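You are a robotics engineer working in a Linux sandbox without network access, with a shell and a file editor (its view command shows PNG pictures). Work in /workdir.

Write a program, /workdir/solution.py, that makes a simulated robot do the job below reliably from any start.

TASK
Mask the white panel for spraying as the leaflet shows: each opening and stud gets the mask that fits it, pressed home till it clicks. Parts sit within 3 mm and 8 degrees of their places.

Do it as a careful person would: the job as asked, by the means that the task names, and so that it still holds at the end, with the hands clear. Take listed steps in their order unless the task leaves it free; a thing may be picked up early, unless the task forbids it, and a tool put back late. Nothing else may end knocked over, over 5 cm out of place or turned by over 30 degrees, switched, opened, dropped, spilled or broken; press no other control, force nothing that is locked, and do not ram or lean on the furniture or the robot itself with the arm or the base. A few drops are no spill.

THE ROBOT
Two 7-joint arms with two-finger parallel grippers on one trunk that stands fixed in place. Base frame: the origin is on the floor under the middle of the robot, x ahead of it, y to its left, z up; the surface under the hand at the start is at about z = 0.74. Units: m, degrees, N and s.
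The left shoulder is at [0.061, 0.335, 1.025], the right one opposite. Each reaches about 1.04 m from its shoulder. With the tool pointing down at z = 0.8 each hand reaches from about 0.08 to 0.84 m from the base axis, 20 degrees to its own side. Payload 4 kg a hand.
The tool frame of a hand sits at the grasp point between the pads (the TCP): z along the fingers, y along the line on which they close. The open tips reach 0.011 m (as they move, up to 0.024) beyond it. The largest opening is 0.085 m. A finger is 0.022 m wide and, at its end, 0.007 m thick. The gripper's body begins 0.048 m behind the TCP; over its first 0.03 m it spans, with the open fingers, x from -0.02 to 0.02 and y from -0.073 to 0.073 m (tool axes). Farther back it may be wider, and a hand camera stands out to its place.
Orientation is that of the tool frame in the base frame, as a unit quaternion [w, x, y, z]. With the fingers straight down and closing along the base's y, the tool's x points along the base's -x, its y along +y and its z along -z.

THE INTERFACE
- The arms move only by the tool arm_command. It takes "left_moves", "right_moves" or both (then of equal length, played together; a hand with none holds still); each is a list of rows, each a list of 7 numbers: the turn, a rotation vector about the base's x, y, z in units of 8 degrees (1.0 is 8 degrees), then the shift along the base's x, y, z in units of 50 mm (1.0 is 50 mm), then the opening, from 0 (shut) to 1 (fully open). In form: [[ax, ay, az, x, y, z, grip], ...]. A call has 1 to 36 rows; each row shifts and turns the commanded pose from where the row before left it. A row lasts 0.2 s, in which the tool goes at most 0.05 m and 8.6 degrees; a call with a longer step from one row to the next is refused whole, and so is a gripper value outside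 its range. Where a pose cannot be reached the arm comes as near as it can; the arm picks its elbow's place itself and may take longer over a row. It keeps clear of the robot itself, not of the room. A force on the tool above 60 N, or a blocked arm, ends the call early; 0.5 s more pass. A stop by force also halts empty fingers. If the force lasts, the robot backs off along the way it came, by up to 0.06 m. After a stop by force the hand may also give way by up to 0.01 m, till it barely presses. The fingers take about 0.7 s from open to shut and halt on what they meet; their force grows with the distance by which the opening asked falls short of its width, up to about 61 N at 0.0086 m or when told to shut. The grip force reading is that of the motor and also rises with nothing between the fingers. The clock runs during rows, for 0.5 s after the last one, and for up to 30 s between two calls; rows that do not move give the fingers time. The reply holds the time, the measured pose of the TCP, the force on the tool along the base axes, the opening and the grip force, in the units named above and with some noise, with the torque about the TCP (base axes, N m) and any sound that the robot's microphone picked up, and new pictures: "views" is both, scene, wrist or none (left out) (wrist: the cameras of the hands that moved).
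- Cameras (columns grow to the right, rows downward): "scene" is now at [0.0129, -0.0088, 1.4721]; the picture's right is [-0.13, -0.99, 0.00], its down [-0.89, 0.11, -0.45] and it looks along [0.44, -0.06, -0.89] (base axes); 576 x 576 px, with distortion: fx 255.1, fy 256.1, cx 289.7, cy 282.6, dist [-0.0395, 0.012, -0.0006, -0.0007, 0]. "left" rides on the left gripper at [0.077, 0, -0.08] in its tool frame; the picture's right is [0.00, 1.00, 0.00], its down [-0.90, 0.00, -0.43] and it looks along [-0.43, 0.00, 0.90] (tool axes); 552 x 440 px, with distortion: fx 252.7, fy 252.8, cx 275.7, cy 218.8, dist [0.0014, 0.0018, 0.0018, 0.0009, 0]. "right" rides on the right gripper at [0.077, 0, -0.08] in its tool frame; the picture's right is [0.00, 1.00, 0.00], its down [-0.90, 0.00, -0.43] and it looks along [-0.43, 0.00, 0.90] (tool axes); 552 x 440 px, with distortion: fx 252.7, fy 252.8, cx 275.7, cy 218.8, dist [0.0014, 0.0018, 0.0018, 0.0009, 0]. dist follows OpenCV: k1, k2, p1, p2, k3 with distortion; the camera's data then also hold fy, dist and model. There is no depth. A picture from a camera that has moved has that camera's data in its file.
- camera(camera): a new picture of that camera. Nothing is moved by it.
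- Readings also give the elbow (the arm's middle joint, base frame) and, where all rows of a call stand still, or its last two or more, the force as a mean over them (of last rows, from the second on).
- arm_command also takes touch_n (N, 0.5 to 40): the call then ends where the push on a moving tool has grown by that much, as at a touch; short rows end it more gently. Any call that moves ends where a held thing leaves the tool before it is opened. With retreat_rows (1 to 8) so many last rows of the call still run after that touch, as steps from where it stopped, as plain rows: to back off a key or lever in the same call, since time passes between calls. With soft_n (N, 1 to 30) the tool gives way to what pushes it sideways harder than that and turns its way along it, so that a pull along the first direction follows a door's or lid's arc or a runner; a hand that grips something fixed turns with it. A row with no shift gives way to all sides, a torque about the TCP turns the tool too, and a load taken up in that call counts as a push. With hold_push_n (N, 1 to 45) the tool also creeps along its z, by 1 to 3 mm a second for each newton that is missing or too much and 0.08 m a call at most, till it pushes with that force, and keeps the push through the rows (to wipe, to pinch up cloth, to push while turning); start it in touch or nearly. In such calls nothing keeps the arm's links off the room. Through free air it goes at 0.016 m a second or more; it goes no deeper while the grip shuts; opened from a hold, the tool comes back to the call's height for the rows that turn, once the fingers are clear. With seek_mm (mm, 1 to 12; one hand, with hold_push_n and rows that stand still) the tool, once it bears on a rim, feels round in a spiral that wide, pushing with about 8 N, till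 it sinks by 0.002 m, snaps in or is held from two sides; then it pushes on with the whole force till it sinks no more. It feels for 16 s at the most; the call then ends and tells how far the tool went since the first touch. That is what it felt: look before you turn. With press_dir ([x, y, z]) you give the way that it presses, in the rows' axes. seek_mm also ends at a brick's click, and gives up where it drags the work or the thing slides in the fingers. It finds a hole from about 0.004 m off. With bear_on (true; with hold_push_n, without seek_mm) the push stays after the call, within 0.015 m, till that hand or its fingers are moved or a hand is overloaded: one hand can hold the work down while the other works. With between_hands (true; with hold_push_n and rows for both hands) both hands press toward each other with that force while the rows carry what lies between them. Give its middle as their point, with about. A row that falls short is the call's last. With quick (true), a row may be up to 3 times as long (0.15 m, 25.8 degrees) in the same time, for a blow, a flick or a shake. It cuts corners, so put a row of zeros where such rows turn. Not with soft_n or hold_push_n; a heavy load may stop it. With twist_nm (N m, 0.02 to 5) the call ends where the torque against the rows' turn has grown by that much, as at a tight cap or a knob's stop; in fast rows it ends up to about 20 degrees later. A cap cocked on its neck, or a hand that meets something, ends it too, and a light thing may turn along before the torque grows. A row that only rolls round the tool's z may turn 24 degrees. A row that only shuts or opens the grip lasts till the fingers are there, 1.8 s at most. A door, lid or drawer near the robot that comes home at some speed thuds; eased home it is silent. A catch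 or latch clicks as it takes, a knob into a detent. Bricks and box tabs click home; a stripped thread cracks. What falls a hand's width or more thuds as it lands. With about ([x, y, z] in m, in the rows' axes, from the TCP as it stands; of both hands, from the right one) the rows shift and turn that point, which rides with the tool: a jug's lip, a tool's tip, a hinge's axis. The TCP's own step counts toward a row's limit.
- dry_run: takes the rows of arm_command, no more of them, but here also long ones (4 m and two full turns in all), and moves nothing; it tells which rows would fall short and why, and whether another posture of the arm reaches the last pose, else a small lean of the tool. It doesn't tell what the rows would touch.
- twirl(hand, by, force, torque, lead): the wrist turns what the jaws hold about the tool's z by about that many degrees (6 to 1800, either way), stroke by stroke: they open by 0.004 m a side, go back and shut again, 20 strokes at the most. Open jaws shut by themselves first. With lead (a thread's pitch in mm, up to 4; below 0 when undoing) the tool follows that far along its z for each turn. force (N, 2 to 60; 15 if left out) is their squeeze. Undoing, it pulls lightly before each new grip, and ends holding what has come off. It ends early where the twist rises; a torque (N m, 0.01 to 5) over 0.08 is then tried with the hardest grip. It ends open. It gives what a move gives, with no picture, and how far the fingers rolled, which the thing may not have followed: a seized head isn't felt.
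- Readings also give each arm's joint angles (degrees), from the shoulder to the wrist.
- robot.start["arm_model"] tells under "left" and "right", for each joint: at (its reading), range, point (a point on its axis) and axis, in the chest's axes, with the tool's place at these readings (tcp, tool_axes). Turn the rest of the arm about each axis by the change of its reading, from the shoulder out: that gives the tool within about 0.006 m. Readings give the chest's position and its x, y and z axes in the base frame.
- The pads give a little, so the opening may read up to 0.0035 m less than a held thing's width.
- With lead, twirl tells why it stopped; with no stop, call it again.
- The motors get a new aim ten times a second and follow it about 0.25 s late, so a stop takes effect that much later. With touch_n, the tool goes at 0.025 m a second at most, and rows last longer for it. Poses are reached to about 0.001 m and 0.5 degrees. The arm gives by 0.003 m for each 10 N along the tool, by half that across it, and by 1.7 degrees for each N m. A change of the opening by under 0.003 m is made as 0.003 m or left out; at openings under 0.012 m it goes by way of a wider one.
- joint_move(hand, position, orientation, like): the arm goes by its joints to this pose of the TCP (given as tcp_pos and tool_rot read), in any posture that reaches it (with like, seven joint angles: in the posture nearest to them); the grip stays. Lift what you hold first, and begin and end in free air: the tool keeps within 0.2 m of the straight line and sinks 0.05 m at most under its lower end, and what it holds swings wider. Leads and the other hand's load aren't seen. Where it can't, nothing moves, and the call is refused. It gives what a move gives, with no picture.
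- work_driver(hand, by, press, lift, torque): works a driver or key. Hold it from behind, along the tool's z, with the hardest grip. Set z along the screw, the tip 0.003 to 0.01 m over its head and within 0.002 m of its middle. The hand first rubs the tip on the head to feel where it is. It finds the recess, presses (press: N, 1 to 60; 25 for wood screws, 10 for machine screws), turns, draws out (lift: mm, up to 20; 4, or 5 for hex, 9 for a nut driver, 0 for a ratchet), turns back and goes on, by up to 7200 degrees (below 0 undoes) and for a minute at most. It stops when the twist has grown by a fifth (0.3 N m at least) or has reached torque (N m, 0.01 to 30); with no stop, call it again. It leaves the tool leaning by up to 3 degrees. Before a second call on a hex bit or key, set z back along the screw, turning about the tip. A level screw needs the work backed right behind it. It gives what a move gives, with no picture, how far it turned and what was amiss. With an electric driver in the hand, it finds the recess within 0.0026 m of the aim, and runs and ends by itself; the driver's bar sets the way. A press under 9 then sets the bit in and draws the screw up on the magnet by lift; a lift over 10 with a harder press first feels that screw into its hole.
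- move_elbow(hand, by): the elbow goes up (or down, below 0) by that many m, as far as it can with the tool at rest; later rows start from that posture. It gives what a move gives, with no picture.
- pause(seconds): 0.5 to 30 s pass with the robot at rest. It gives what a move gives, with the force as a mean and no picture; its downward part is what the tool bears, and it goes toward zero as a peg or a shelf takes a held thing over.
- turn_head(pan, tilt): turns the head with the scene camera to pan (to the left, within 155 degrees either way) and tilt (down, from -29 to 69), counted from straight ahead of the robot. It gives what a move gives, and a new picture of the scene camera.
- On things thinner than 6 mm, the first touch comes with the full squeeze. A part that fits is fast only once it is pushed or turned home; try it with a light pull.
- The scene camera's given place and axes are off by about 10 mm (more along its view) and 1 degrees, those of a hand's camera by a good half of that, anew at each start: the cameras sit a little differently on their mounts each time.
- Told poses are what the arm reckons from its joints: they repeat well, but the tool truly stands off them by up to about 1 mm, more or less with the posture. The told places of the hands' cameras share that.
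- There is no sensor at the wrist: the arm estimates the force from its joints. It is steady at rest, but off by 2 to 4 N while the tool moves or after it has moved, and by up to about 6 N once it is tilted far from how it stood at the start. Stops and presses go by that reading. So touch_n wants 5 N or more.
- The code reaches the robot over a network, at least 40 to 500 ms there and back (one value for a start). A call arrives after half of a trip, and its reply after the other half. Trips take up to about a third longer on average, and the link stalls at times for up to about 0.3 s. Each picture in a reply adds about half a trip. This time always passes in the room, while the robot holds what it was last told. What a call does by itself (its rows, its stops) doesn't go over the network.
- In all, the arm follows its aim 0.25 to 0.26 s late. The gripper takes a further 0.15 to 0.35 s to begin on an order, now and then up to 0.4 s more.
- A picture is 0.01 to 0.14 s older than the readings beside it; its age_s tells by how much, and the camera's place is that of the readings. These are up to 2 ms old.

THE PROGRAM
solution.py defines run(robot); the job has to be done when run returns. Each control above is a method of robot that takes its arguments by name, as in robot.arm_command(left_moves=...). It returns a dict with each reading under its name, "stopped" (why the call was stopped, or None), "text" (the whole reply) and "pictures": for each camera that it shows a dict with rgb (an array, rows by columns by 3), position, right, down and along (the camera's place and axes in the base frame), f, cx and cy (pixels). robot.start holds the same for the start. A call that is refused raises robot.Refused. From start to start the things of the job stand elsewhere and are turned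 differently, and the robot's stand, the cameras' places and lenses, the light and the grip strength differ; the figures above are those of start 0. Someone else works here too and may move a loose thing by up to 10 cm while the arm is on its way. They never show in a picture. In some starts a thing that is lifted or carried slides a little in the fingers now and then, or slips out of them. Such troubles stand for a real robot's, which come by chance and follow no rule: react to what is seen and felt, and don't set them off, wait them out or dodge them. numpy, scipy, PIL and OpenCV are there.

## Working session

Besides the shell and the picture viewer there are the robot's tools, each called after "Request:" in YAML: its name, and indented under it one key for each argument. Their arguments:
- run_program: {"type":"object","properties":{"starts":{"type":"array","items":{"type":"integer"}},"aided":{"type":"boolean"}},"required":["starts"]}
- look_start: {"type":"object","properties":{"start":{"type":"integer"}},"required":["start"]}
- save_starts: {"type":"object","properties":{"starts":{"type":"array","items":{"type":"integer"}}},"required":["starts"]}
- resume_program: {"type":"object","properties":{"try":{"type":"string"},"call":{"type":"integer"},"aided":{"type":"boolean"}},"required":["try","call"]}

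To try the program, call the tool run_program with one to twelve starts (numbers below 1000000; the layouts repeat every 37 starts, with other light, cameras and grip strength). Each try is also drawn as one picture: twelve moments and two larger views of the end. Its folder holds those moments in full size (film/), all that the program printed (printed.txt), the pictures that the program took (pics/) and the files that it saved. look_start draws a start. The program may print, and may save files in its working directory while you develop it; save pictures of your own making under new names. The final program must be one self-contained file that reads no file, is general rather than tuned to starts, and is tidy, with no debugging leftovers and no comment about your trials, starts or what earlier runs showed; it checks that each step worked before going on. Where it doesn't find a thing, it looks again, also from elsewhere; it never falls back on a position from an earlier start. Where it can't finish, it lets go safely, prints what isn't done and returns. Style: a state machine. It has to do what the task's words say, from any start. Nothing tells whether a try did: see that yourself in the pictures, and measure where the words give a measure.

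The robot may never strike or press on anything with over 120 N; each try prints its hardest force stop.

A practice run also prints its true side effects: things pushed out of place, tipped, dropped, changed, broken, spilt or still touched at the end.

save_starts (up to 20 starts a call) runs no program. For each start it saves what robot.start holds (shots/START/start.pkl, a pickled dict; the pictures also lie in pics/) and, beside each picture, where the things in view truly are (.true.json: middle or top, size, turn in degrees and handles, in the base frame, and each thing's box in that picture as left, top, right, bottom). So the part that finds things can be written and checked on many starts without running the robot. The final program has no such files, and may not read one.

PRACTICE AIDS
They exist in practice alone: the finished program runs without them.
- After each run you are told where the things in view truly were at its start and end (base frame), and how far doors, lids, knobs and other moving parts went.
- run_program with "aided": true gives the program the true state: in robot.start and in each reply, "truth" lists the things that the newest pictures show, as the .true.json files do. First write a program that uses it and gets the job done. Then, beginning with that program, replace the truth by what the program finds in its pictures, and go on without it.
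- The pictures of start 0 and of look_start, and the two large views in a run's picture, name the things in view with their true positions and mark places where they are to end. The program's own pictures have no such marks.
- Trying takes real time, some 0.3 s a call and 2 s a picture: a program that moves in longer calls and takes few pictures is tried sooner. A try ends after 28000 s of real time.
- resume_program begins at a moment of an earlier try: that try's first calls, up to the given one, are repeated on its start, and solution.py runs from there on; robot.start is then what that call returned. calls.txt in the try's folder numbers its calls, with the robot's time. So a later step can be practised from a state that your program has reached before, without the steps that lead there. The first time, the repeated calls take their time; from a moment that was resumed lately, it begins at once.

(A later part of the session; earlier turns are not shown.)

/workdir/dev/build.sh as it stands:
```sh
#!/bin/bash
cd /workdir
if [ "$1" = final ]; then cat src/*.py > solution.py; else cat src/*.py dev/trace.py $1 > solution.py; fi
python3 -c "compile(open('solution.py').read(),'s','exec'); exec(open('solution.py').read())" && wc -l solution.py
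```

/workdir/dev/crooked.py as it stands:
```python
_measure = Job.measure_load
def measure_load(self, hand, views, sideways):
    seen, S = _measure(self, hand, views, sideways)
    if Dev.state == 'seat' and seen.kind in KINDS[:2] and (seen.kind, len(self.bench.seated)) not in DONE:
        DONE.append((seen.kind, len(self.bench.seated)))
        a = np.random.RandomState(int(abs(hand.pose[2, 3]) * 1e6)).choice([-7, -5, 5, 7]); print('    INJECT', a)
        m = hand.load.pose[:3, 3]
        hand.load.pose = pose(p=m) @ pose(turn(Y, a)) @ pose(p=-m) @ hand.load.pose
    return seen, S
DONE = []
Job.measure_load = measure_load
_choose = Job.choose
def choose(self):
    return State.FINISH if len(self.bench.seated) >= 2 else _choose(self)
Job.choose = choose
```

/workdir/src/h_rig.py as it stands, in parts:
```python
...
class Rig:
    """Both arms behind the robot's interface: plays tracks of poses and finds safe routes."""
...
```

Request:
run_program:
  starts: [377,379,375,372,374,376]
  aided: true

```text
start 377: the program ran to its end; ended at 210 s after 85 calls; force stops 0; side effects: none; picture: runs/052_start377/film.png
truly, at the start (base frame, m): window mask middle [0.722, 0.318, 0.755], turned 78.0 degrees; slot mask middle [0.659, 0.302, 0.748], turned 51.0 degrees; slot mask middle [0.707, 0.156, 0.748], turned 20.0 degrees; large masking plug middle [0.465, 0.019, 0.757], turned -179.0 degrees; medium masking plug middle [0.537, -0.031, 0.749], turned 115.0 degrees; medium masking plug middle [0.465, -0.144, 0.749], turned -106.0 degrees; masking cap middle [0.61, -0.317, 0.746], turned 106.0 degrees; masking cap middle [0.716, 0.041, 0.746], turned -65.0 degrees; masking cap middle [0.435, -0.235, 0.746], turned -167.0 degrees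; small masking plug middle [0.525, 0.027, 0.747], turned -160.0 degrees; small masking plug middle [0.479, 0.243, 0.747], turned 17.0 degrees; small masking plug middle [0.593, 0.332, 0.747], turned 97.0 degrees; small masking plug middle [0.433, 0.242, 0.747], turned 124.0 degrees; sample cover middle [0.535, 0.46, 0.755], turned 0.0 degrees; brown mailer right inner wall middle [0.415, 0.543, 0.741], turned to 0.0 degrees (shut 90.0, open 0.0); retaining ring middle [0.54, -0.41, 0.748], turned 90.0 degrees
truly, at the end (base frame, m): window mask middle [0.661, 0.03, 0.79], turned 90.0 degrees; slot mask middle [0.625, -0.082, 0.79], turned -91.0 degrees; slot mask middle [0.707, 0.156, 0.748], turned 20.0 degrees; large masking plug middle [0.465, 0.019, 0.757], turned -179.0 degrees; medium masking plug middle [0.537, -0.031, 0.749], turned 115.0 degrees; medium masking plug middle [0.465, -0.144, 0.749], turned -106.0 degrees; masking cap middle [0.61, -0.317, 0.746], turned 106.0 degrees; masking cap middle [0.435, -0.235, 0.746], turned -167.0 degrees; small masking plug middle [0.525, 0.027, 0.747], turned -160.0 degrees; small masking plug middle [0.479, 0.243, 0.747], turned 17.0 degrees; small masking plug middle [0.593, 0.332, 0.747], turned 97.0 degrees; small masking plug middle [0.433, 0.242, 0.747], turned 124.0 degrees; sample cover middle [0.535, 0.46, 0.755], turned 0.0 degrees; retaining ring middle [0.54, -0.41, 0.748], turned 90.0 degrees; brown mailer right inner wall middle [0.415, 0.543, 0.741], turned to 0.0 degrees (shut 90.0, open 0.0); air cap middle [0.54, -0.49, 0.758], turned -90.0 degrees
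truly, parts that move: brown mailer right inner wall turns from 90 (shut) to 0 (open) degrees: 0 at the start, 0 to 0 on the way, 0 at the end; brown mailer right wall top turns from 90 (shut) to 0 (open) degrees: 0 at the start, 0 to 0 on the way, 0 at the end; brown mailer right outer wall turns from 90 (shut) to 0 (open) degrees: -0 at the start, -0 to -0 on the way, -0 at the end
not done: 1 x slot mask
not done: 1 x large plug
not done: 2 x medium plug
not done: 3 x cap
not done: 4 x small plug
END calls 85 sim 210 real 197 seated 2

start 379: the program ran to its end; ended at 157 s after 77 calls; force stops 0; side effects: none; picture: runs/052_start379/film.png
truly, at the start (base frame, m): window mask middle [0.481, 0.283, 0.755], turned -176.0 degrees; slot mask middle [0.481, 0.017, 0.748], turned -115.0 degrees; slot mask middle [0.395, 0.252, 0.748], turned -101.0 degrees; large masking plug middle [0.388, -0.202, 0.757], turned 111.0 degrees; medium masking plug middle [0.449, -0.146, 0.749], turned -129.0 degrees; medium masking plug middle [0.51, -0.39, 0.749], turned 86.0 degrees; masking cap middle [0.532, -0.252, 0.76], turned 172.0 degrees; masking cap middle [0.426, -0.274, 0.746], turned 57.0 degrees; masking cap middle [0.648, -0.361, 0.746], turned -88.0 degrees; small masking plug middle [0.433, 0.138, 0.747], turned 65.0 degrees; small masking plug middle [0.696, 0.207, 0.747], turned -136.0 degrees; small masking plug middle [0.418, -0.087, 0.747], turned -138.0 degrees; small masking plug middle [0.562, 0.303, 0.747], turned -111.0 degrees; sample cover middle [0.485, 0.41, 0.755], turned 0.0 degrees; leaflet middle [0.776, -0.067, 0.873], turned -90.0 degrees; retaining ring middle [0.49, -0.46, 0.748], turned 90.0 degrees
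truly, at the end (base frame, m): window mask middle [0.611, -0.02, 0.79], turned 90.0 degrees; slot mask middle [0.481, 0.017, 0.748], turned -115.0 degrees; slot mask middle [0.575, 0.032, 0.79], turned -90.0 degrees; large masking plug middle [0.388, -0.202, 0.757], turned 111.0 degrees; medium masking plug middle [0.449, -0.146, 0.749], turned -129.0 degrees; medium masking plug middle [0.51, -0.39, 0.749], turned 86.0 degrees; masking cap middle [0.532, -0.252, 0.76], turned 172.0 degrees; masking cap middle [0.426, -0.274, 0.746], turned 57.0 degrees; masking cap middle [0.648, -0.361, 0.746], turned -88.0 degrees; small masking plug middle [0.433, 0.138, 0.747], turned 65.0 degrees; small masking plug middle [0.696, 0.207, 0.747], turned -136.0 degrees; small masking plug middle [0.418, -0.087, 0.747], turned -138.0 degrees; small masking plug middle [0.562, 0.303, 0.747], turned -111.0 degrees; sample cover middle [0.485, 0.41, 0.755], turned 0.0 degrees; retaining ring middle [0.49, -0.46, 0.748], turned 90.0 degrees; brown mailer right inner wall middle [0.365, 0.493, 0.741], turned to 0.0 degrees (shut 90.0, open 0.0)
truly, parts that move: brown mailer right inner wall turns from 90 (shut) to 0 (open) degrees: 0 at the start, 0 to 0 on the way, 0 at the end
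not done: 1 x slot mask
not done: 1 x large plug
not done: 2 x medium plug
not done: 3 x cap
not done: 4 x small plug
END calls 77 sim 157 real 160 seated 2

start 375: the program ran to its end; ended at 235 s after 102 calls; force stops 0; side effects: none; picture: runs/052_start375/film.png
truly, at the start (base frame, m): window mask middle [0.486, 0.332, 0.755], turned 39.0 degrees; slot mask middle [0.403, 0.102, 0.748], turned 110.0 degrees; slot mask middle [0.713, 0.323, 0.748], turned 171.0 degrees; large masking plug middle [0.434, -0.267, 0.757], turned -130.0 degrees; medium masking plug middle [0.481, 0.052, 0.749], turned -57.0 degrees; medium masking plug middle [0.427, -0.102, 0.749], turned 30.0 degrees; masking cap middle [0.612, -0.148, 0.746], turned -81.0 degrees; masking cap middle [0.455, -0.021, 0.746], turned 180.0 degrees; masking cap middle [0.537, -0.158, 0.746], turned 0.0 degrees; small masking plug middle [0.479, 0.11, 0.747], turned 121.0 degrees; small masking plug middle [0.483, -0.032, 0.747], turned 137.0 degrees; small masking plug middle [0.387, 0.197, 0.747], turned -133.0 degrees; small masking plug middle [0.666, 0.206, 0.747], turned 52.0 degrees; retaining ring middle [0.49, -0.41, 0.748], turned 90.0 degrees; sample cover middle [0.485, 0.46, 0.755], turned 0.0 degrees; clogged nozzle middle [0.6, -0.437, 0.762], turned 90.0 degrees
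truly, at the end (base frame, m): window mask middle [0.611, 0.03, 0.79], turned 90.0 degrees; slot mask middle [0.403, 0.102, 0.748], turned 110.0 degrees; slot mask middle [0.575, 0.082, 0.79], turned -90.0 degrees; large masking plug middle [0.434, -0.267, 0.757], turned -130.0 degrees; medium masking plug middle [0.481, 0.052, 0.749], turned -57.0 degrees; medium masking plug middle [0.427, -0.102, 0.749], turned 30.0 degrees; masking cap middle [0.612, -0.148, 0.746], turned -81.0 degrees; masking cap middle [0.455, -0.021, 0.746], turned 180.0 degrees; masking cap middle [0.537, -0.158, 0.746], turned 0.0 degrees; small masking plug middle [0.479, 0.11, 0.747], turned 121.0 degrees; small masking plug middle [0.483, -0.032, 0.747], turned 137.0 degrees; small masking plug middle [0.387, 0.197, 0.747], turned -133.0 degrees; small masking plug middle [0.666, 0.206, 0.747], turned 52.0 degrees; sample cover middle [0.485, 0.46, 0.755], turned 0.0 degrees; retaining ring middle [0.49, -0.41, 0.748], turned 90.0 degrees; air cap middle [0.49, -0.49, 0.758], turned -90.0 degrees
truly, parts that move: brown mailer right inner wall turns from 90 (shut) to 0 (open) degrees: 0 at the start, 0 to 0 on the way, 0 at the end; brown mailer right wall top turns from 90 (shut) to 0 (open) degrees: 0 at the start, 0 to 0 on the way, 0 at the end
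not done: 1 x slot mask
not done: 1 x large plug
not done: 2 x medium plug
not done: 3 x cap
not done: 4 x small plug
END calls 102 sim 235 real 223 seated 2

start 372: the program ran to its end; ended at 248 s after 97 calls; force stops 0; side effects: none; picture: runs/052_start372/film.png
truly, at the start (base frame, m): window mask middle [0.397, 0.103, 0.755], turned 58.0 degrees; slot mask middle [0.611, 0.196, 0.748], turned 74.0 degrees; slot mask middle [0.743, 0.172, 0.748], turned -60.0 degrees; large masking plug middle [0.419, -0.272, 0.757], turned -31.0 degrees; medium masking plug middle [0.479, -0.07, 0.749], turned 41.0 degrees; medium masking plug middle [0.404, -0.36, 0.749], turned -127.0 degrees; masking cap middle [0.423, -0.112, 0.746], turned -151.0 degrees; masking cap middle [0.629, -0.391, 0.746], turned -93.0 degrees; masking cap middle [0.562, -0.285, 0.76], turned -21.0 degrees; small masking plug middle [0.684, 0.215, 0.747], turned 6.0 degrees; small masking plug middle [0.45, -0.157, 0.747], turned -63.0 degrees; small masking plug middle [0.503, 0.197, 0.747], turned -42.0 degrees; small masking plug middle [0.483, 0.025, 0.747], turned 126.0 degrees; sample cover middle [0.485, 0.36, 0.755], turned 0.0 degrees; brown mailer right inner wall middle [0.365, 0.443, 0.741], turned to 0.0 degrees (shut 90.0, open 0.0); brown mailer right wall top middle [0.365, 0.475, 0.741], turned to 0.0 degrees (shut 90.0, open 0.0)
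truly, at the end (base frame, m): window mask middle [0.611, -0.07, 0.79], turned 90.0 degrees; slot mask middle [0.611, 0.196, 0.748], turned 74.0 degrees; slot mask middle [0.575, -0.018, 0.79], turned -90.0 degrees; large masking plug middle [0.419, -0.272, 0.757], turned -31.0 degrees; medium masking plug middle [0.479, -0.07, 0.749], turned 41.0 degrees; medium masking plug middle [0.404, -0.36, 0.749], turned -127.0 degrees; masking cap middle [0.423, -0.112, 0.746], turned -151.0 degrees; masking cap middle [0.629, -0.391, 0.746], turned -93.0 degrees; masking cap middle [0.562, -0.285, 0.76], turned -21.0 degrees; small masking plug middle [0.684, 0.215, 0.747], turned 6.0 degrees; small masking plug middle [0.45, -0.157, 0.747], turned -63.0 degrees; small masking plug middle [0.503, 0.197, 0.747], turned -42.0 degrees; small masking plug middle [0.483, 0.025, 0.747], turned 126.0 degrees; sample cover middle [0.485, 0.36, 0.755], turned 0.0 degrees; brown mailer right inner wall middle [0.365, 0.443, 0.741], turned to 0.0 degrees (shut 90.0, open 0.0); brown mailer right wall top middle [0.365, 0.475, 0.741], turned to 0.0 degrees (shut 90.0, open 0.0)
truly, parts that move: brown mailer right inner wall turns from 90 (shut) to 0 (open) degrees: 0 at the start, 0 to 0 on the way, 0 at the end; brown mailer right wall top turns from 90 (shut) to 0 (open) degrees: 0 at the start, 0 to 0 on the way, 0 at the end
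not done: 1 x slot mask
not done: 1 x large plug
not done: 2 x medium plug
not done: 3 x cap
not done: 4 x small plug
END calls 97 sim 248 real 228 seated 2

start 374: the program ran to its end; ended at 198 s after 98 calls; force stops 0; side effects: none; picture: runs/052_start374/film.png
truly, at the start (base frame, m): window mask middle [0.555, 0.178, 0.755], turned -90.0 degrees; slot mask middle [0.631, -0.026, 0.748], turned -125.0 degrees; slot mask middle [0.732, 0.264, 0.748], turned -24.0 degrees; large masking plug middle [0.735, -0.373, 0.757], turned -75.0 degrees; medium masking plug middle [0.638, -0.355, 0.749], turned -117.0 degrees; medium masking plug middle [0.615, -0.137, 0.749], turned 176.0 degrees; masking cap middle [0.546, -0.328, 0.746], turned 157.0 degrees; masking cap middle [0.82, -0.301, 0.746], turned 84.0 degrees; masking cap middle [0.627, -0.077, 0.746], turned -105.0 degrees; small masking plug middle [0.53, 0.025, 0.747], turned 82.0 degrees; small masking plug middle [0.573, 0.095, 0.747], turned -103.0 degrees; small masking plug middle [0.573, -0.078, 0.747], turned -116.0 degrees; small masking plug middle [0.581, 0.049, 0.747], turned -12.0 degrees
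truly, at the end (base frame, m): window mask middle [0.761, -0.02, 0.79], turned 90.0 degrees; slot mask middle [0.631, -0.026, 0.748], turned -125.0 degrees; slot mask middle [0.725, -0.132, 0.79], turned 88.0 degrees; large masking plug middle [0.735, -0.373, 0.757], turned -75.0 degrees; medium masking plug middle [0.638, -0.355, 0.749], turned -117.0 degrees; medium masking plug middle [0.615, -0.137, 0.749], turned 176.0 degrees; masking cap middle [0.546, -0.328, 0.746], turned 157.0 degrees; masking cap middle [0.82, -0.301, 0.746], turned 84.0 degrees; masking cap middle [0.627, -0.077, 0.746], turned -105.0 degrees; small masking plug middle [0.53, 0.025, 0.747], turned 82.0 degrees; small masking plug middle [0.573, 0.095, 0.747], turned -103.0 degrees; small masking plug middle [0.573, -0.078, 0.747], turned -116.0 degrees; small masking plug middle [0.581, 0.049, 0.747], turned -12.0 degrees; brown mailer right inner wall middle [0.515, 0.494, 0.741], turned to 0.0 degrees (shut 90.0, open 0.0); brown mailer right front ear middle [0.428, 0.564, 0.741], turned to -0.0 degrees (shut 90.0, open 0.0); brown mailer right wall top middle [0.515, 0.525, 0.741], turned to 0.0 degrees (shut 90.0, open 0.0)
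truly, parts that move: brown mailer right inner wall turns from 90 (shut) to 0 (open) degrees: 0 at the start, 0 to 0 on the way, 0 at the end; brown mailer right front ear turns from 90 (shut) to 0 (open) degrees: -0 at the start, -0 to -0 on the way, -0 at the end; brown mailer right lid wing turns from 90 (shut) to 0 (open) degrees: 0 at the start, 0 to 0 on the way, 0 at the end; brown mailer right back ear turns from 90 (shut) to 0 (open) degrees: 0 at the start, 0 to 0 on the way, 0 at the end; brown mailer right wall top turns from 90 (shut) to 0 (open) degrees: 0 at the start, 0 to 0 on the way, 0 at the end
not done: 1 x slot mask
not done: 1 x large plug
not done: 2 x medium plug
not done: 3 x cap
not done: 4 x small plug
END calls 98 sim 198 real 191 seated 2

start 376: the program ran to its end; ended at 230 s after 109 calls; force stops 0; side effects: none; picture: runs/052_start376/film.png
truly, at the start (base frame, m): window mask middle [0.728, 0.293, 0.755], turned 89.0 degrees; slot mask middle [0.421, 0.31, 0.748], turned 23.0 degrees; slot mask middle [0.458, -0.072, 0.748], turned 75.0 degrees; large masking plug middle [0.653, -0.156, 0.758], turned -113.0 degrees; medium masking plug middle [0.66, -0.069, 0.749], turned 53.0 degrees; medium masking plug middle [0.528, -0.299, 0.749], turned 11.0 degrees; masking cap middle [0.406, -0.229, 0.746], turned 0.0 degrees; masking cap middle [0.656, -0.293, 0.746], turned -129.0 degrees; masking cap middle [0.447, -0.017, 0.746], turned 171.0 degrees; small masking plug middle [0.443, 0.02, 0.747], turned -65.0 degrees; small masking plug middle [0.492, 0.29, 0.747], turned 163.0 degrees; small masking plug middle [0.394, 0.013, 0.747], turned 47.0 degrees; small masking plug middle [0.379,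 0.171, 0.747], turned -76.0 degrees; retaining ring middle [0.49, -0.41, 0.748], turned 90.0 degrees; leaflet middle [0.784, 0.0, 0.873], turned -90.0 degrees; clogged nozzle middle [0.6, -0.437, 0.762], turned 90.0 degrees
truly, at the end (base frame, m): window mask middle [0.611, 0.03, 0.79], turned 90.0 degrees; slot mask middle [0.421, 0.31, 0.748], turned 23.0 degrees; slot mask middle [0.575, 0.082, 0.79], turned 90.0 degrees; large masking plug middle [0.653, -0.156, 0.758], turned -113.0 degrees; medium masking plug middle [0.66, -0.069, 0.749], turned 53.0 degrees; medium masking plug middle [0.528, -0.299, 0.749], turned 11.0 degrees; masking cap middle [0.406, -0.229, 0.746], turned 0.0 degrees; masking cap middle [0.656, -0.293, 0.746], turned -129.0 degrees; masking cap middle [0.447, -0.017, 0.746], turned 171.0 degrees; small masking plug middle [0.443, 0.02, 0.747], turned -65.0 degrees; small masking plug middle [0.492, 0.29, 0.747], turned 163.0 degrees; small masking plug middle [0.394, 0.013, 0.747], turned 47.0 degrees; small masking plug middle [0.379, 0.171, 0.747], turned -76.0 degrees; sample cover middle [0.485, 0.46, 0.755], turned 0.0 degrees; retaining ring middle [0.49, -0.41, 0.748], turned 90.0 degrees; air cap middle [0.49, -0.49, 0.758], turned -90.0 degrees
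truly, parts that move: brown mailer right inner wall turns from 90 (shut) to 0 (open) degrees: 0 at the start, 0 to 0 on the way, 0 at the end; brown mailer right wall top turns from 90 (shut) to 0 (open) degrees: 0 at the start, 0 to 0 on the way, 0 at the end
not done: 1 x slot mask
not done: 1 x large plug
not done: 2 x medium plug
not done: 3 x cap
not done: 4 x small plug
END calls 109 sim 230 real 218 seated 2
```

```bash
cd /workdir && for d in runs/052_*; do echo "== $d"; grep -v "reg \|found\|UNFLIP\|JOINT" $d/log.txt | cut -c1-230; done
```

```text
== runs/052_start372
[0 0s] LOCATE 
[19 30s] PICK black [-178  203   16] tilt 0 left cost 0.6 lean 0 pitch 0 w 11 gap 4.0 
    fit 0.95 d [-0.5 -0.4  0.1] 0.0deg terr [-0.   0.2  0. ] 0
[27 59s] SEAT left open 11.5 pitch 0
    fit 0.87 d [ 0.2  0.1 -0.2] 1.4deg terr [ 0.7  0.4 -0.8] 1
    fit 0.88 d [ 0.   0.2 -0.2] 1.8deg terr [ 0.5  0.5 -0.8] 2
    INJECT 7
    stopped: stopped in row 9 (left hand): it sank and bears again, or is held from two sides; the commanded pose is now the measured one
    press 8:4.5[0.5,-0.1] 7(0,2) o12.1 | S8:4.7[1.7,0.4] -0(0,0) o12.1 | 3:4.5[1.6,-0.0] 2(-0,0) o12.1
seat: the window mask didn't go in
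[38 91s] RECOVER left open 12.1 pitch 7
[40 94s] SEAT left open 12.1 pitch 7
    fit 0.84 d [ 1.   1.8 -0.1] 0.7deg terr [-0.2  0.7 -1.6] -6
    fit 0.91 d [ 0.9  1.  -0.4] 7.0deg terr [-0.2 -0.2 -1.8] -0
    press 8:1.4[0.3,-0.2] 9(-2,0) o12.1 | 22:1.1[0.2,-0.2] 24(-4,2) o12.1 | 34:0.1[-0.0,-0.1] 36(-6,4) o12.1* | 3:0.1[0.2,-0.2] 5(-3,2) o12.1*
    fit 0.89 d [ 0.2  0.3 -0.5] 0.6deg terr [ 0.   0.6 -1.8] 1
[56 138s] PICK purple [168 272   8] tilt 96 left cost 1.7 lean 6 pitch 90 w 31 gap 4.0 
    fit 0.93 d [0.3 0.2 0. ] 0.9deg terr [ 0.5 -0.2 -0.8] 0
[66 168s] HAND_OVER left open 29.5 pitch 90
    fit 0.96 d [ 0.  -0.7 -1.6] 1.4deg terr [-0.5 -0.5 -2.4] -0
[77 193s] SEAT right open 11.5 pitch 0
    fit 0.92 d [0.8 0.5 1.2] 0.3deg terr [ 0.3 -0.1 -1.6] 0
    INJECT 7
    press 8:2.0[0.6,-0.8] 8(-2,-1) o12.1 | 22:1.9[0.4,-0.9] 23(-3,-3) o12.1 | 34:1.5[0.6,-1.0] 36(-5,-4) o12.1 | 45:-0.8[0.2,-1.8] 48(-7,-7) o12.1* | 3:-0.9[0.4,-1.7] 4(0,-4) o12.1*
    fit 0.95 d [ 0.3  0.1 -0.2] 0.6deg terr [ 0.3  0.5 -1.5] 1
[96 242s] FINISH 
not done: 1 x slot mask
not done: 1 x large plug
not done: 2 x medium plug
not done: 3 x cap
not done: 4 x small plug
END calls 97 sim 248 real 228 seated 2
== runs/052_start374
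[0 0s] LOCATE 
[19 23s] PICK black [-170  228   16] tilt 0 left cost 2.2 lean 20 pitch 20 w 31 gap 4.0 
    fit 0.96 d [-0.  -0.2  0. ] 0.0deg terr [-1.2 -0.2  0.1] 0
[28 53s] SEAT left open 30.4 pitch 20
    fit 0.94 d [-1.9  0.9 -1. ] 0.8deg terr [ 0.6  1.5 -1.6] 1
    INJECT -5
    press 8:1.8[0.9,-0.2] 7(-2,-0) o32.0 | 22:0.4[0.6,0.1] 24(-6,3) o32.0 | 34:-0.9[-0.3,0.3] 36(-8,3) o32.0* | 3:-0.7[0.4,0.2] 4(-4,1) o32.0*
    fit 0.87 d [ 0.2  0.4 -0.6] 1.5deg terr [-0.2  1.6 -1.4] 2
[45 86s] PICK purple [  7 314   8] tilt 96 left cost 2.1 lean 6 pitch 90 w 31 gap 4.0 
    fit 0.93 d [-0.1  0.2 -0. ] 0.2deg terr [-2.2  1.2 -0.8] 0
[54 108s] HAND_OVER left open 29.6 pitch 90
    fit 0.92 d [-0.4  0.6 -2.1] 1.1deg terr [-0.9  2.  -4.5] -1
hand over: the second hand missed the slot mask
[64 126s] RECOVER left open 29.6 pitch 89
[66 128s] HAND_OVER left open 29.6 pitch 89
    fit 0.92 d [-0.   0.   0.3] 0.6deg terr [-1.2  2.  -4.3] -2
[76 142s] SEAT right open 11.6 pitch 10
    fit 0.88 d [-0.5  1.7  2.9] 1.7deg terr [ 1.9  0.9 -1.5] 1
    fit 0.88 d [-0.5  1.7  2.9] 1.7deg terr [ 1.9  0.9 -1.5] 1
    INJECT 5
    stopped: stopped in row 9 (right hand): the arm was blocked; the commanded pose is now the measured one
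    press 8:1.7[2.0,-1.0] 8(2,-1) o12.0 | 22:0.9[1.8,-1.4] 24(-1,-3) o12.0 | 34:0.6[1.7,-1.5] 36(-4,-4) o12.0 | 45:-1.1[2.1,-2.3] 3(1,1) o12.0* | 3:-1.0[2.2,-2.3] 5(-1,-1) o12.0*
    fit 0.96 d [ 0.2 -0.1 -0.2] 0.8deg terr [ 0.3  1.  -1. ] 1
[92 172s] FINISH 
not done: 1 x slot mask
not done: 1 x large plug
not done: 2 x medium plug
not done: 3 x cap
not done: 4 x small plug
END calls 98 sim 198 real 191 seated 2
== runs/052_start375
[0 0s] LOCATE 
[19 22s] PICK black [-88 332  15] tilt 0 left cost 0.5 lean 0 pitch 0 w 11 gap 4.0 
    fit 0.96 d [0.5 0.  0. ] 0.0deg terr [ 0.9 -0.2 -0. ] 0
[27 45s] SEAT left open 11.5 pitch 0
    fit 0.87 d [ 1.2 -0.5  0.3] 0.2deg terr [ 1.3  0.2 -0.8] 0
    fit 0.86 d [ 1.1 -0.4  0.3] 0.9deg terr [ 1.2  0.3 -0.8] 1
    INJECT 7
    text: the left tool went since the first touch: [0.0003, 0.0023, -0.0008]
    press 8:6.2[0.7,-0.5] 7(-1,0) o12.0 | S8:5.6[0.9,1.9] 7(-8,-7) o12.0 | 3:5.7[0.9,1.8] 3(-7,-6) o12.0
seat: the window mask didn't go in
[39 84s] RECOVER left open 12.0 pitch 7
[41 86s] SEAT left open 12.0 pitch 7
    fit 0.91 d [-1.   0.2 -4.4] 0.2deg terr [ 0.7  0.9 -2.5] -6
    press 8:2.0[-0.1,-0.1] 8(-1,3) o12.0 | 22:0.1[0.2,1.1] 24(-4,4) o12.0 | 34:-1.7[-0.0,1.3] 37(-4,4) o12.0 | 45:-2.7[-0.4,1.8] 47(-5,5) o12.0* | 3:-2.8[-0.1,1.7] 4(2,2) o12.0*
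    fit 0.87 d [ 0.1  0.5 -0.5] 0.8deg terr [ 0.6  0.5 -0.9] 1
[57 121s] PICK purple [137 322   7] tilt 96 left cost 1.7 lean 4 pitch 100 w 31 gap 4.0 
    fit 0.91 d [ 0.4  0.3 -0. ] 0.1deg terr [-0.3 -0.3 -0.8] 1
[71 162s] HAND_OVER left open 29.6 pitch 100
    fit 0.84 d [-0.1 -2.7 -0.3] 0.4deg terr [-0.2 -3.7 -0.5] 0
    fit 0.85 d [-0.1 -2.8 -0.2] 0.5deg terr [-0.2 -3.8 -0.5] 0
[82 184s] SEAT right open 11.5 pitch 0
    fit 0.93 d [ 1.4  0.5 -3.1] 0.8deg terr [ 1.3  0.2 -0.7] 0
    INJECT -5
    press 8:2.4[0.6,0.7] 8(0,0) o12.0 | 22:2.0[0.8,0.5] 22(-1,-1) o12.0 | 34:1.8[0.8,0.6] 35(-2,-2) o12.0 | 45:-0.6[0.3,1.3] 45(-4,-3) o12.5* | 3:-0.6[0.6,1.5] 2(1,3) o12.0*
    fit 0.94 d [ 0.5  0.1 -0.3] 0.2deg terr [ 0.9  0.1 -0.7] 0
[101 229s] FINISH 
not done: 1 x slot mask
not done: 1 x large plug
not done: 2 x medium plug
not done: 3 x cap
not done: 4 x small plug
END calls 102 sim 235 real 223 seated 2
== runs/052_start376
[0 0s] LOCATE 
[19 22s] PICK black [152 293  16] tilt 0 left cost 0.5 lean 0 pitch 0 w 11 gap 4.0 
    fit 0.95 d [1.4 0.3 0. ] 0.0deg terr [ 1.6 -1.  -0. ] 0
pick: the fingers missed the window mask
[27 46s] RECOVER 
[29 49s] SURVEY 
[48 73s] PICK black [243 304  16] tilt 0 left cost 4.6 lean 30 pitch 30 w 31 gap 4.0 
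    fit 0.96 d [0.7 2.  0. ] 0.0deg terr [ 0.7  0.6 -0. ] 0
[56 97s] SEAT left open 30.4 pitch 30
    fit 0.92 d [-0.2  1.4 -1.6] 1.3deg terr [ 0.1  0.8 -1.5] 1
    INJECT 5
    stopped: stopped in row 9 (left hand): it sank and bears again, or is held from two sides; the commanded pose is now the measured one
    press 8:4.0[0.6,0.9] 5(-1,1) o32.0 | S8:1.2[-2.1,1.2] 2(1,1) o32.0 | 22:-1.2[-2.6,2.1] 22(-3,4) o32.0* | 3:-1.1[-2.4,2.0] 1(-0,1) o32.0*
    fit 0.88 d [ 0.2  0.4 -0.4] 0.3deg terr [ 0.4 -0.3 -1.7] 0
[72 136s] PICK purple [-117  -72    8] tilt 96 right cost 1.7 lean 4 pitch 100 w 31 gap 4.0 
    fit 0.93 d [-0.6  0.2  0. ] 0.3deg terr [-0.7  0.4 -0.7] 0
[81 161s] HAND_OVER right open 29.6 pitch 100
    fit 0.85 d [-0.   2.6  0.3] 0.6deg terr [-0.7  3.  -0.2] 2
    fit 0.85 d [-0.   2.5  0.3] 0.7deg terr [-0.7  2.9 -0.2] 2
[89 179s] SEAT left open 11.7 pitch 0
    fit 0.93 d [ 0.4 -1.8 -3.5] 0.9deg terr [ 1.  -0.3 -1.4] -0
    INJECT 7
    press 8:2.8[0.3,0.2] 7(-2,0) o12.1 | 22:1.8[0.4,0.3] 22(-4,2) o12.1 | 34:1.2[0.5,0.8] 34(-6,3) o12.1 | 45:-0.8[0.1,1.4] 45(-8,4) o12.1* | 3:-0.8[0.3,1.3] 1(-2,1) o12.1*
    fit 0.95 d [ 0.4  0.1 -0.1] 0.3deg terr [ 0.8 -0.5 -1.4] 0
[108 221s] FINISH 
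not done: 1 x slot mask
not done: 1 x large plug
not done: 2 x medium plug
not done: 3 x cap
not done: 4 x small plug
END calls 109 sim 230 real 218 seated 2
== runs/052_start377
[0 0s] LOCATE 
[26 51s] PICK black [ 97 318  16] tilt 0 left cost 0.5 lean 0 pitch 0 w 11 gap 4.0 
    fit 0.97 d [0.5 0.4 0. ] 0.0deg terr [ 1.2 -0.7 -0. ] 0
[34 75s] SEAT left open 11.2 pitch 0
    fit 0.84 d [ 1.4 -0.2 -1.3] 0.7deg terr [ 0.3 -0.7 -1.6] 1
    fit 0.84 d [ 1.4 -0.2 -1.2] 0.7deg terr [ 0.3 -0.7 -1.6] 1
    INJECT 7
    text: the left tool went since the first touch: [0.0, 0.0023, -0.0004]
    press 8:4.1[1.1,-0.3] 11(-2,2) o12.0 | S8:3.5[1.2,2.2] 10(-11,-8) o12.0 | 22:2.6[1.0,2.1] 25(-13,-6) o12.0 | 34:1.8[1.2,2.3] 38(-15,-5) o12.0 | 45:-0.6[0.5,2.7] 50(-16,-5) o12.5* | 3:-0.7[0.9,2.6] 6(-11,-7) o12.0*
    fit 0.93 d [ 0.2  0.2 -0.3] 0.7deg terr [ 0.2 -0.2 -1.6] 1
[50 124s] PICK purple [ 34 302   8] tilt 96 left cost 4.2 lean 4 pitch 100 w 31 gap 1.5 
    fit 0.94 d [-0.1  0.3  0. ] 0.0deg terr [ 0.6  0.1 -0.7] 0
[56 140s] HAND_OVER left open 29.6 pitch 100
    fit 0.96 d [ 0.   0.1 -2.3] 0.8deg terr [-0.3 -0.5 -1.4] -1
[66 161s] SEAT right open 11.5 pitch 0
    fit 0.93 d [ 0.2 -0.1  0.7] 0.3deg terr [ 0.1 -0.8 -1.5] 1
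    INJECT -5
    press 8:2.0[0.6,-0.1] 8(0,-1) o12.0 | 22:1.3[0.7,0.3] 23(-1,-2) o12.0 | 34:1.2[0.7,0.3] 37(-3,-2) o12.0 | 45:-0.5[0.6,0.7] 45(-1,-1) o12.0* | 3:-0.5[0.9,0.7] 2(3,1) o12.0*
    fit 0.96 d [ 0.4 -0.   0.1] 0.5deg terr [ 0.1 -0.4 -1.2] 0
[84 203s] FINISH 
not done: 1 x slot mask
not done: 1 x large plug
not done: 2 x medium plug
not done: 3 x cap
not done: 4 x small plug
END calls 85 sim 210 real 197 seated 2
== runs/052_start379
[0 0s] LOCATE 
[19 23s] PICK black [-94 333  15] tilt 0 left cost 0.5 lean 0 pitch 0 w 11 gap 4.0 
    fit 0.96 d [-0.9 -0.3 -0. ] 0.0deg terr [-0.6 -0.4  0. ] 0
[25 45s] SEAT left open 11.2 pitch 0
    fit 0.85 d [ 1.  -0.8 -0.9] 0.4deg terr [ 1.   0.9 -1.7] 0
    fit 0.82 d [ 0.3  0.3 -2.3] 6.8deg terr [ 0.2  1.9 -3.1] 7
    INJECT -5
    press 8:2.2[0.7,-0.0] 8(-2,1) o11.9 | 22:1.9[0.2,-0.5] 24(-5,3) o11.9 | 34:0.9[0.5,-0.2] 37(-6,4) o11.9 | 45:-1.2[-0.1,-0.2] 49(-9,6) o11.9* | 3:-1.3[0.2,-0.4] 5(-3,1) o11.9*
    fit 0.91 d [ 0.2 -0.1 -0.4] 0.7deg terr [ 0.9  0.2 -1.1] 1
[42 77s] PICK purple [-180  302    8] tilt 97 left cost 1.7 lean 3 pitch 100 w 31 gap 4.0 
    fit 0.93 d [ 0.  -0.5 -0. ] 0.2deg terr [ 0.3 -0.8 -0.8] 1
[48 92s] HAND_OVER left open 29.5 pitch 100
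    fit 0.87 d [-0.  -2.4 -0.6] 0.2deg terr [ 0.4 -3.1  0.2] 0
    fit 0.87 d [-0.  -2.4 -0.6] 0.2deg terr [ 0.4 -3.1  0.2] 0
[59 115s] SEAT right open 11.2 pitch 0
    fit 0.93 d [ 0.6 -0.1 -3.8] 0.4deg terr [ 1.6 -0.1 -0.6] -1
    INJECT -5
    press 8:1.3[0.8,0.2] 9(-1,-2) o11.9 | 22:1.3[0.8,0.3] 24(-4,-4) o11.9 | 34:0.6[0.5,0.7] 36(-5,-4) o11.9 | 45:-1.0[0.2,1.1] 48(-7,-7) o11.9* | 3:-1.1[0.5,1.4] 5(-2,-1) o11.9*
    fit 0.96 d [ 0.3  0.1 -0.1] 0.7deg terr [ 0.9  0.3 -0.8] 1
[76 152s] FINISH 
not done: 1 x slot mask
not done: 1 x large plug
not done: 2 x medium plug
not done: 3 x cap
not done: 4 x small plug
END calls 77 sim 157 real 160 seated 2
```

```bash
cd /workdir && cat >> dev/crooked.py <<'E'
_pd = Rig.press_down
def press_down(self, hand, home, rim, dab=False):
    global PUSHES
    PUSHES = (12,) if hand.load is not None else (22, 34, 45)
    return _pd(self, hand, home, rim, dab)
Rig.press_down = press_down
E
sed -i 's/choice(\[-7, -5, 5, 7\])/choice([-5, -4, 4, 5])/' dev/crooked.py; dev/build.sh dev/crooked.py
```

```text
2333 solution.py
```

Request:
run_program:
  starts: [377,379,375,372]
  aided: true

```text
start 377: the program ran to its end; ended at 234 s after 105 calls; force stops 0; side effects: none; picture: runs/053_start377/film.png
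truly, at the start (base frame, m): window mask middle [0.722, 0.318, 0.755], turned 78.0 degrees; slot mask middle [0.659, 0.302, 0.748], turned 51.0 degrees; slot mask middle [0.707, 0.156, 0.748], turned 20.0 degrees; large masking plug middle [0.465, 0.019, 0.757], turned -179.0 degrees; medium masking plug middle [0.537, -0.031, 0.749], turned 115.0 degrees; medium masking plug middle [0.465, -0.144, 0.749], turned -106.0 degrees; masking cap middle [0.61, -0.317, 0.746], turned 106.0 degrees; masking cap middle [0.716, 0.041, 0.746], turned -65.0 degrees; masking cap middle [0.435, -0.235, 0.746], turned -167.0 degrees; small masking plug middle [0.525, 0.027, 0.747], turned -160.0 degrees; small masking plug middle [0.479, 0.243, 0.747], turned 17.0 degrees; small masking plug middle [0.593, 0.332, 0.747], turned 97.0 degrees; small masking plug middle [0.433, 0.242, 0.747], turned 124.0 degrees; sample cover middle [0.535, 0.46, 0.755], turned 0.0 degrees; brown mailer right inner wall middle [0.415, 0.543, 0.741], turned to 0.0 degrees (shut 90.0, open 0.0); retaining ring middle [0.54, -0.41, 0.748], turned 90.0 degrees
truly, at the end (base frame, m): window mask middle [0.661, 0.03, 0.79], turned 90.0 degrees; slot mask middle [0.625, -0.082, 0.79], turned -90.0 degrees; slot mask middle [0.707, 0.156, 0.748], turned 20.0 degrees; large masking plug middle [0.465, 0.019, 0.757], turned -179.0 degrees; medium masking plug middle [0.537, -0.031, 0.749], turned 115.0 degrees; medium masking plug middle [0.465, -0.144, 0.749], turned -106.0 degrees; masking cap middle [0.61, -0.317, 0.746], turned 106.0 degrees; masking cap middle [0.435, -0.235, 0.746], turned -167.0 degrees; small masking plug middle [0.525, 0.027, 0.747], turned -160.0 degrees; small masking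 plug middle [0.479, 0.243, 0.747], turned 17.0 degrees; small masking plug middle [0.593, 0.332, 0.747], turned 97.0 degrees; small masking plug middle [0.433, 0.242, 0.747], turned 124.0 degrees; sample cover middle [0.535, 0.46, 0.755], turned 0.0 degrees; retaining ring middle [0.54, -0.41, 0.748], turned 90.0 degrees; brown mailer right inner wall middle [0.415, 0.543, 0.741], turned to 0.0 degrees (shut 90.0, open 0.0); air cap middle [0.54, -0.49, 0.758], turned -90.0 degrees
truly, parts that move: brown mailer right inner wall turns from 90 (shut) to 0 (open) degrees: 0 at the start, 0 to 0 on the way, 0 at the end; brown mailer right wall top turns from 90 (shut) to 0 (open) degrees: 0 at the start, 0 to 0 on the way, 0 at the end; brown mailer right outer wall turns from 90 (shut) to 0 (open) degrees: -0 at the start, -0 to -0 on the way, -0 at the end
not done: 1 x slot mask
not done: 1 x large plug
not done: 2 x medium plug
not done: 3 x cap
not done: 4 x small plug
END calls 105 sim 234 real 202 seated 2

start 379: the program ran to its end; ended at 196 s after 95 calls; force stops 0; side effects: none; picture: runs/053_start379/film.png
truly, at the start (base frame, m): window mask middle [0.481, 0.283, 0.755], turned -176.0 degrees; slot mask middle [0.481, 0.017, 0.748], turned -115.0 degrees; slot mask middle [0.395, 0.252, 0.748], turned -101.0 degrees; large masking plug middle [0.388, -0.202, 0.757], turned 111.0 degrees; medium masking plug middle [0.449, -0.146, 0.749], turned -129.0 degrees; medium masking plug middle [0.51, -0.39, 0.749], turned 86.0 degrees; masking cap middle [0.532, -0.252, 0.76], turned 172.0 degrees; masking cap middle [0.426, -0.274, 0.746], turned 57.0 degrees; masking cap middle [0.648, -0.361, 0.746], turned -88.0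 degrees; small masking plug middle [0.433, 0.138, 0.747], turned 65.0 degrees; small masking plug middle [0.696, 0.207, 0.747], turned -136.0 degrees; small masking plug middle [0.418, -0.087, 0.747], turned -138.0 degrees; small masking plug middle [0.562, 0.303, 0.747], turned -111.0 degrees; sample cover middle [0.485, 0.41, 0.755], turned 0.0 degrees; leaflet middle [0.776, -0.067, 0.873], turned -90.0 degrees; retaining ring middle [0.49, -0.46, 0.748], turned 90.0 degrees
truly, at the end (base frame, m): window mask middle [0.611, -0.02, 0.79], turned 90.0 degrees; slot mask middle [0.481, 0.017, 0.748], turned -115.0 degrees; slot mask middle [0.575, 0.032, 0.79], turned -90.0 degrees; large masking plug middle [0.388, -0.202, 0.757], turned 111.0 degrees; medium masking plug middle [0.449, -0.146, 0.749], turned -129.0 degrees; medium masking plug middle [0.51, -0.39, 0.749], turned 86.0 degrees; masking cap middle [0.532, -0.252, 0.76], turned 172.0 degrees; masking cap middle [0.426, -0.274, 0.746], turned 57.0 degrees; masking cap middle [0.648, -0.361, 0.746], turned -88.0 degrees; small masking plug middle [0.433, 0.138, 0.747], turned 65.0 degrees; small masking plug middle [0.696, 0.207, 0.747], turned -136.0 degrees; small masking plug middle [0.418, -0.087, 0.747], turned -138.0 degrees; small masking plug middle [0.562, 0.303, 0.747], turned -111.0 degrees; sample cover middle [0.485, 0.41, 0.755], turned 0.0 degrees; retaining ring middle [0.49, -0.46, 0.748], turned 90.0 degrees; brown mailer right inner wall middle [0.365, 0.493, 0.741], turned to 0.0 degrees (shut 90.0, open 0.0)
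truly, parts that move: brown mailer right inner wall turns from 90 (shut) to 0 (open) degrees: 0 at the start, 0 to 0 on the way, 0 at the end
not done: 1 x slot mask
not done: 1 x large plug
not done: 2 x medium plug
not done: 3 x cap
not done: 4 x small plug
END calls 95 sim 196 real 182 seated 2

start 375: the program ran to its end; ended at 248 s after 124 calls; force stops 0; side effects: none; picture: runs/053_start375/film.png
truly, at the start (base frame, m): window mask middle [0.486, 0.332, 0.755], turned 39.0 degrees; slot mask middle [0.403, 0.102, 0.748], turned 110.0 degrees; slot mask middle [0.713, 0.323, 0.748], turned 171.0 degrees; large masking plug middle [0.434, -0.267, 0.757], turned -130.0 degrees; medium masking plug middle [0.481, 0.052, 0.749], turned -57.0 degrees; medium masking plug middle [0.427, -0.102, 0.749], turned 30.0 degrees; masking cap middle [0.612, -0.148, 0.746], turned -81.0 degrees; masking cap middle [0.455, -0.021, 0.746], turned 180.0 degrees; masking cap middle [0.537, -0.158, 0.746], turned 0.0 degrees; small masking plug middle [0.479, 0.11, 0.747], turned 121.0 degrees; small masking plug middle [0.483, -0.032, 0.747], turned 137.0 degrees; small masking plug middle [0.387, 0.197, 0.747], turned -133.0 degrees; small masking plug middle [0.666, 0.206, 0.747], turned 52.0 degrees; retaining ring middle [0.49, -0.41, 0.748], turned 90.0 degrees; sample cover middle [0.485, 0.46, 0.755], turned 0.0 degrees; clogged nozzle middle [0.6, -0.437, 0.762], turned 90.0 degrees
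truly, at the end (base frame, m): window mask middle [0.611, 0.03, 0.79], turned 90.0 degrees; slot mask middle [0.403, 0.102, 0.748], turned 110.0 degrees; slot mask middle [0.575, 0.082, 0.79], turned -90.0 degrees; large masking plug middle [0.434, -0.267, 0.757], turned -130.0 degrees; medium masking plug middle [0.481, 0.052, 0.749], turned -57.0 degrees; medium masking plug middle [0.427, -0.102, 0.749], turned 30.0 degrees; masking cap middle [0.612, -0.148, 0.746], turned -81.0 degrees; masking cap middle [0.455, -0.021, 0.746], turned 180.0 degrees; masking cap middle [0.537, -0.158, 0.746], turned 0.0 degrees; small masking plug middle [0.479, 0.11, 0.747], turned 121.0 degrees; small masking plug middle [0.483, -0.032, 0.747], turned 137.0 degrees; small masking plug middle [0.387, 0.197, 0.747], turned -133.0 degrees; small masking plug middle [0.666, 0.206, 0.747], turned 52.0 degrees; sample cover middle [0.485, 0.46, 0.755], turned 0.0 degrees; retaining ring middle [0.49, -0.41, 0.748], turned 90.0 degrees; air cap middle [0.49, -0.49, 0.758], turned -90.0 degrees
truly, parts that move: brown mailer right inner wall turns from 90 (shut) to 0 (open) degrees: 0 at the start, 0 to 0 on the way, 0 at the end; brown mailer right wall top turns from 90 (shut) to 0 (open) degrees: 0 at the start, 0 to 0 on the way, 0 at the end
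not done: 1 x slot mask
not done: 1 x large plug
not done: 2 x medium plug
not done: 3 x cap
not done: 4 x small plug
END calls 124 sim 248 real 238 seated 2

start 372: the program ran to its end; ended at 254 s after 104 calls; force stops 0; side effects: none; picture: runs/053_start372/film.png
truly, at the start (base frame, m): window mask middle [0.397, 0.103, 0.755], turned 58.0 degrees; slot mask middle [0.611, 0.196, 0.748], turned 74.0 degrees; slot mask middle [0.743, 0.172, 0.748], turned -60.0 degrees; large masking plug middle [0.419, -0.272, 0.757], turned -31.0 degrees; medium masking plug middle [0.479, -0.07, 0.749], turned 41.0 degrees; medium masking plug middle [0.404, -0.36, 0.749], turned -127.0 degrees; masking cap middle [0.423, -0.112, 0.746], turned -151.0 degrees; masking cap middle [0.629, -0.391, 0.746], turned -93.0 degrees; masking cap middle [0.562, -0.285, 0.76], turned -21.0 degrees; small masking plug middle [0.684, 0.215, 0.747], turned 6.0 degrees; small masking plug middle [0.45, -0.157, 0.747], turned -63.0 degrees; small masking plug middle [0.503, 0.197, 0.747], turned -42.0 degrees; small masking plug middle [0.483, 0.025, 0.747], turned 126.0 degrees; sample cover middle [0.485, 0.36, 0.755], turned 0.0 degrees; brown mailer right inner wall middle [0.365, 0.443, 0.741], turned to 0.0 degrees (shut 90.0, open 0.0); brown mailer right wall top middle [0.365, 0.475, 0.741], turned to 0.0 degrees (shut 90.0, open 0.0)
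truly, at the end (base frame, m): window mask middle [0.611, -0.07, 0.79], turned 90.0 degrees; slot mask middle [0.611, 0.196, 0.748], turned 74.0 degrees; slot mask middle [0.575, -0.018, 0.79], turned -91.0 degrees; large masking plug middle [0.419, -0.272, 0.757], turned -31.0 degrees; medium masking plug middle [0.479, -0.07, 0.749], turned 41.0 degrees; medium masking plug middle [0.404, -0.36, 0.749], turned -127.0 degrees; masking cap middle [0.423, -0.112, 0.746], turned -151.0 degrees; masking cap middle [0.629, -0.391, 0.746], turned -93.0 degrees; masking cap middle [0.562, -0.285, 0.76], turned -21.0 degrees; small masking plug middle [0.684, 0.215, 0.747], turned 6.0 degrees; small masking plug middle [0.45, -0.157, 0.747], turned -63.0 degrees; small masking plug middle [0.503, 0.197, 0.747], turned -42.0 degrees; small masking plug middle [0.483, 0.025, 0.747], turned 126.0 degrees; sample cover middle [0.485, 0.36, 0.755], turned 0.0 degrees; brown mailer right inner wall middle [0.365, 0.443, 0.741], turned to 0.0 degrees (shut 90.0, open 0.0); brown mailer right wall top middle [0.365, 0.475, 0.741], turned to 0.0 degrees (shut 90.0, open 0.0)
truly, parts that move: brown mailer right inner wall turns from 90 (shut) to 0 (open) degrees: 0 at the start, 0 to 0 on the way, 0 at the end; brown mailer right wall top turns from 90 (shut) to 0 (open) degrees: 0 at the start, 0 to 0 on the way, 0 at the end
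not done: 1 x slot mask
not done: 1 x large plug
not done: 2 x medium plug
not done: 3 x cap
not done: 4 x small plug
END calls 104 sim 254 real 237 seated 2
```

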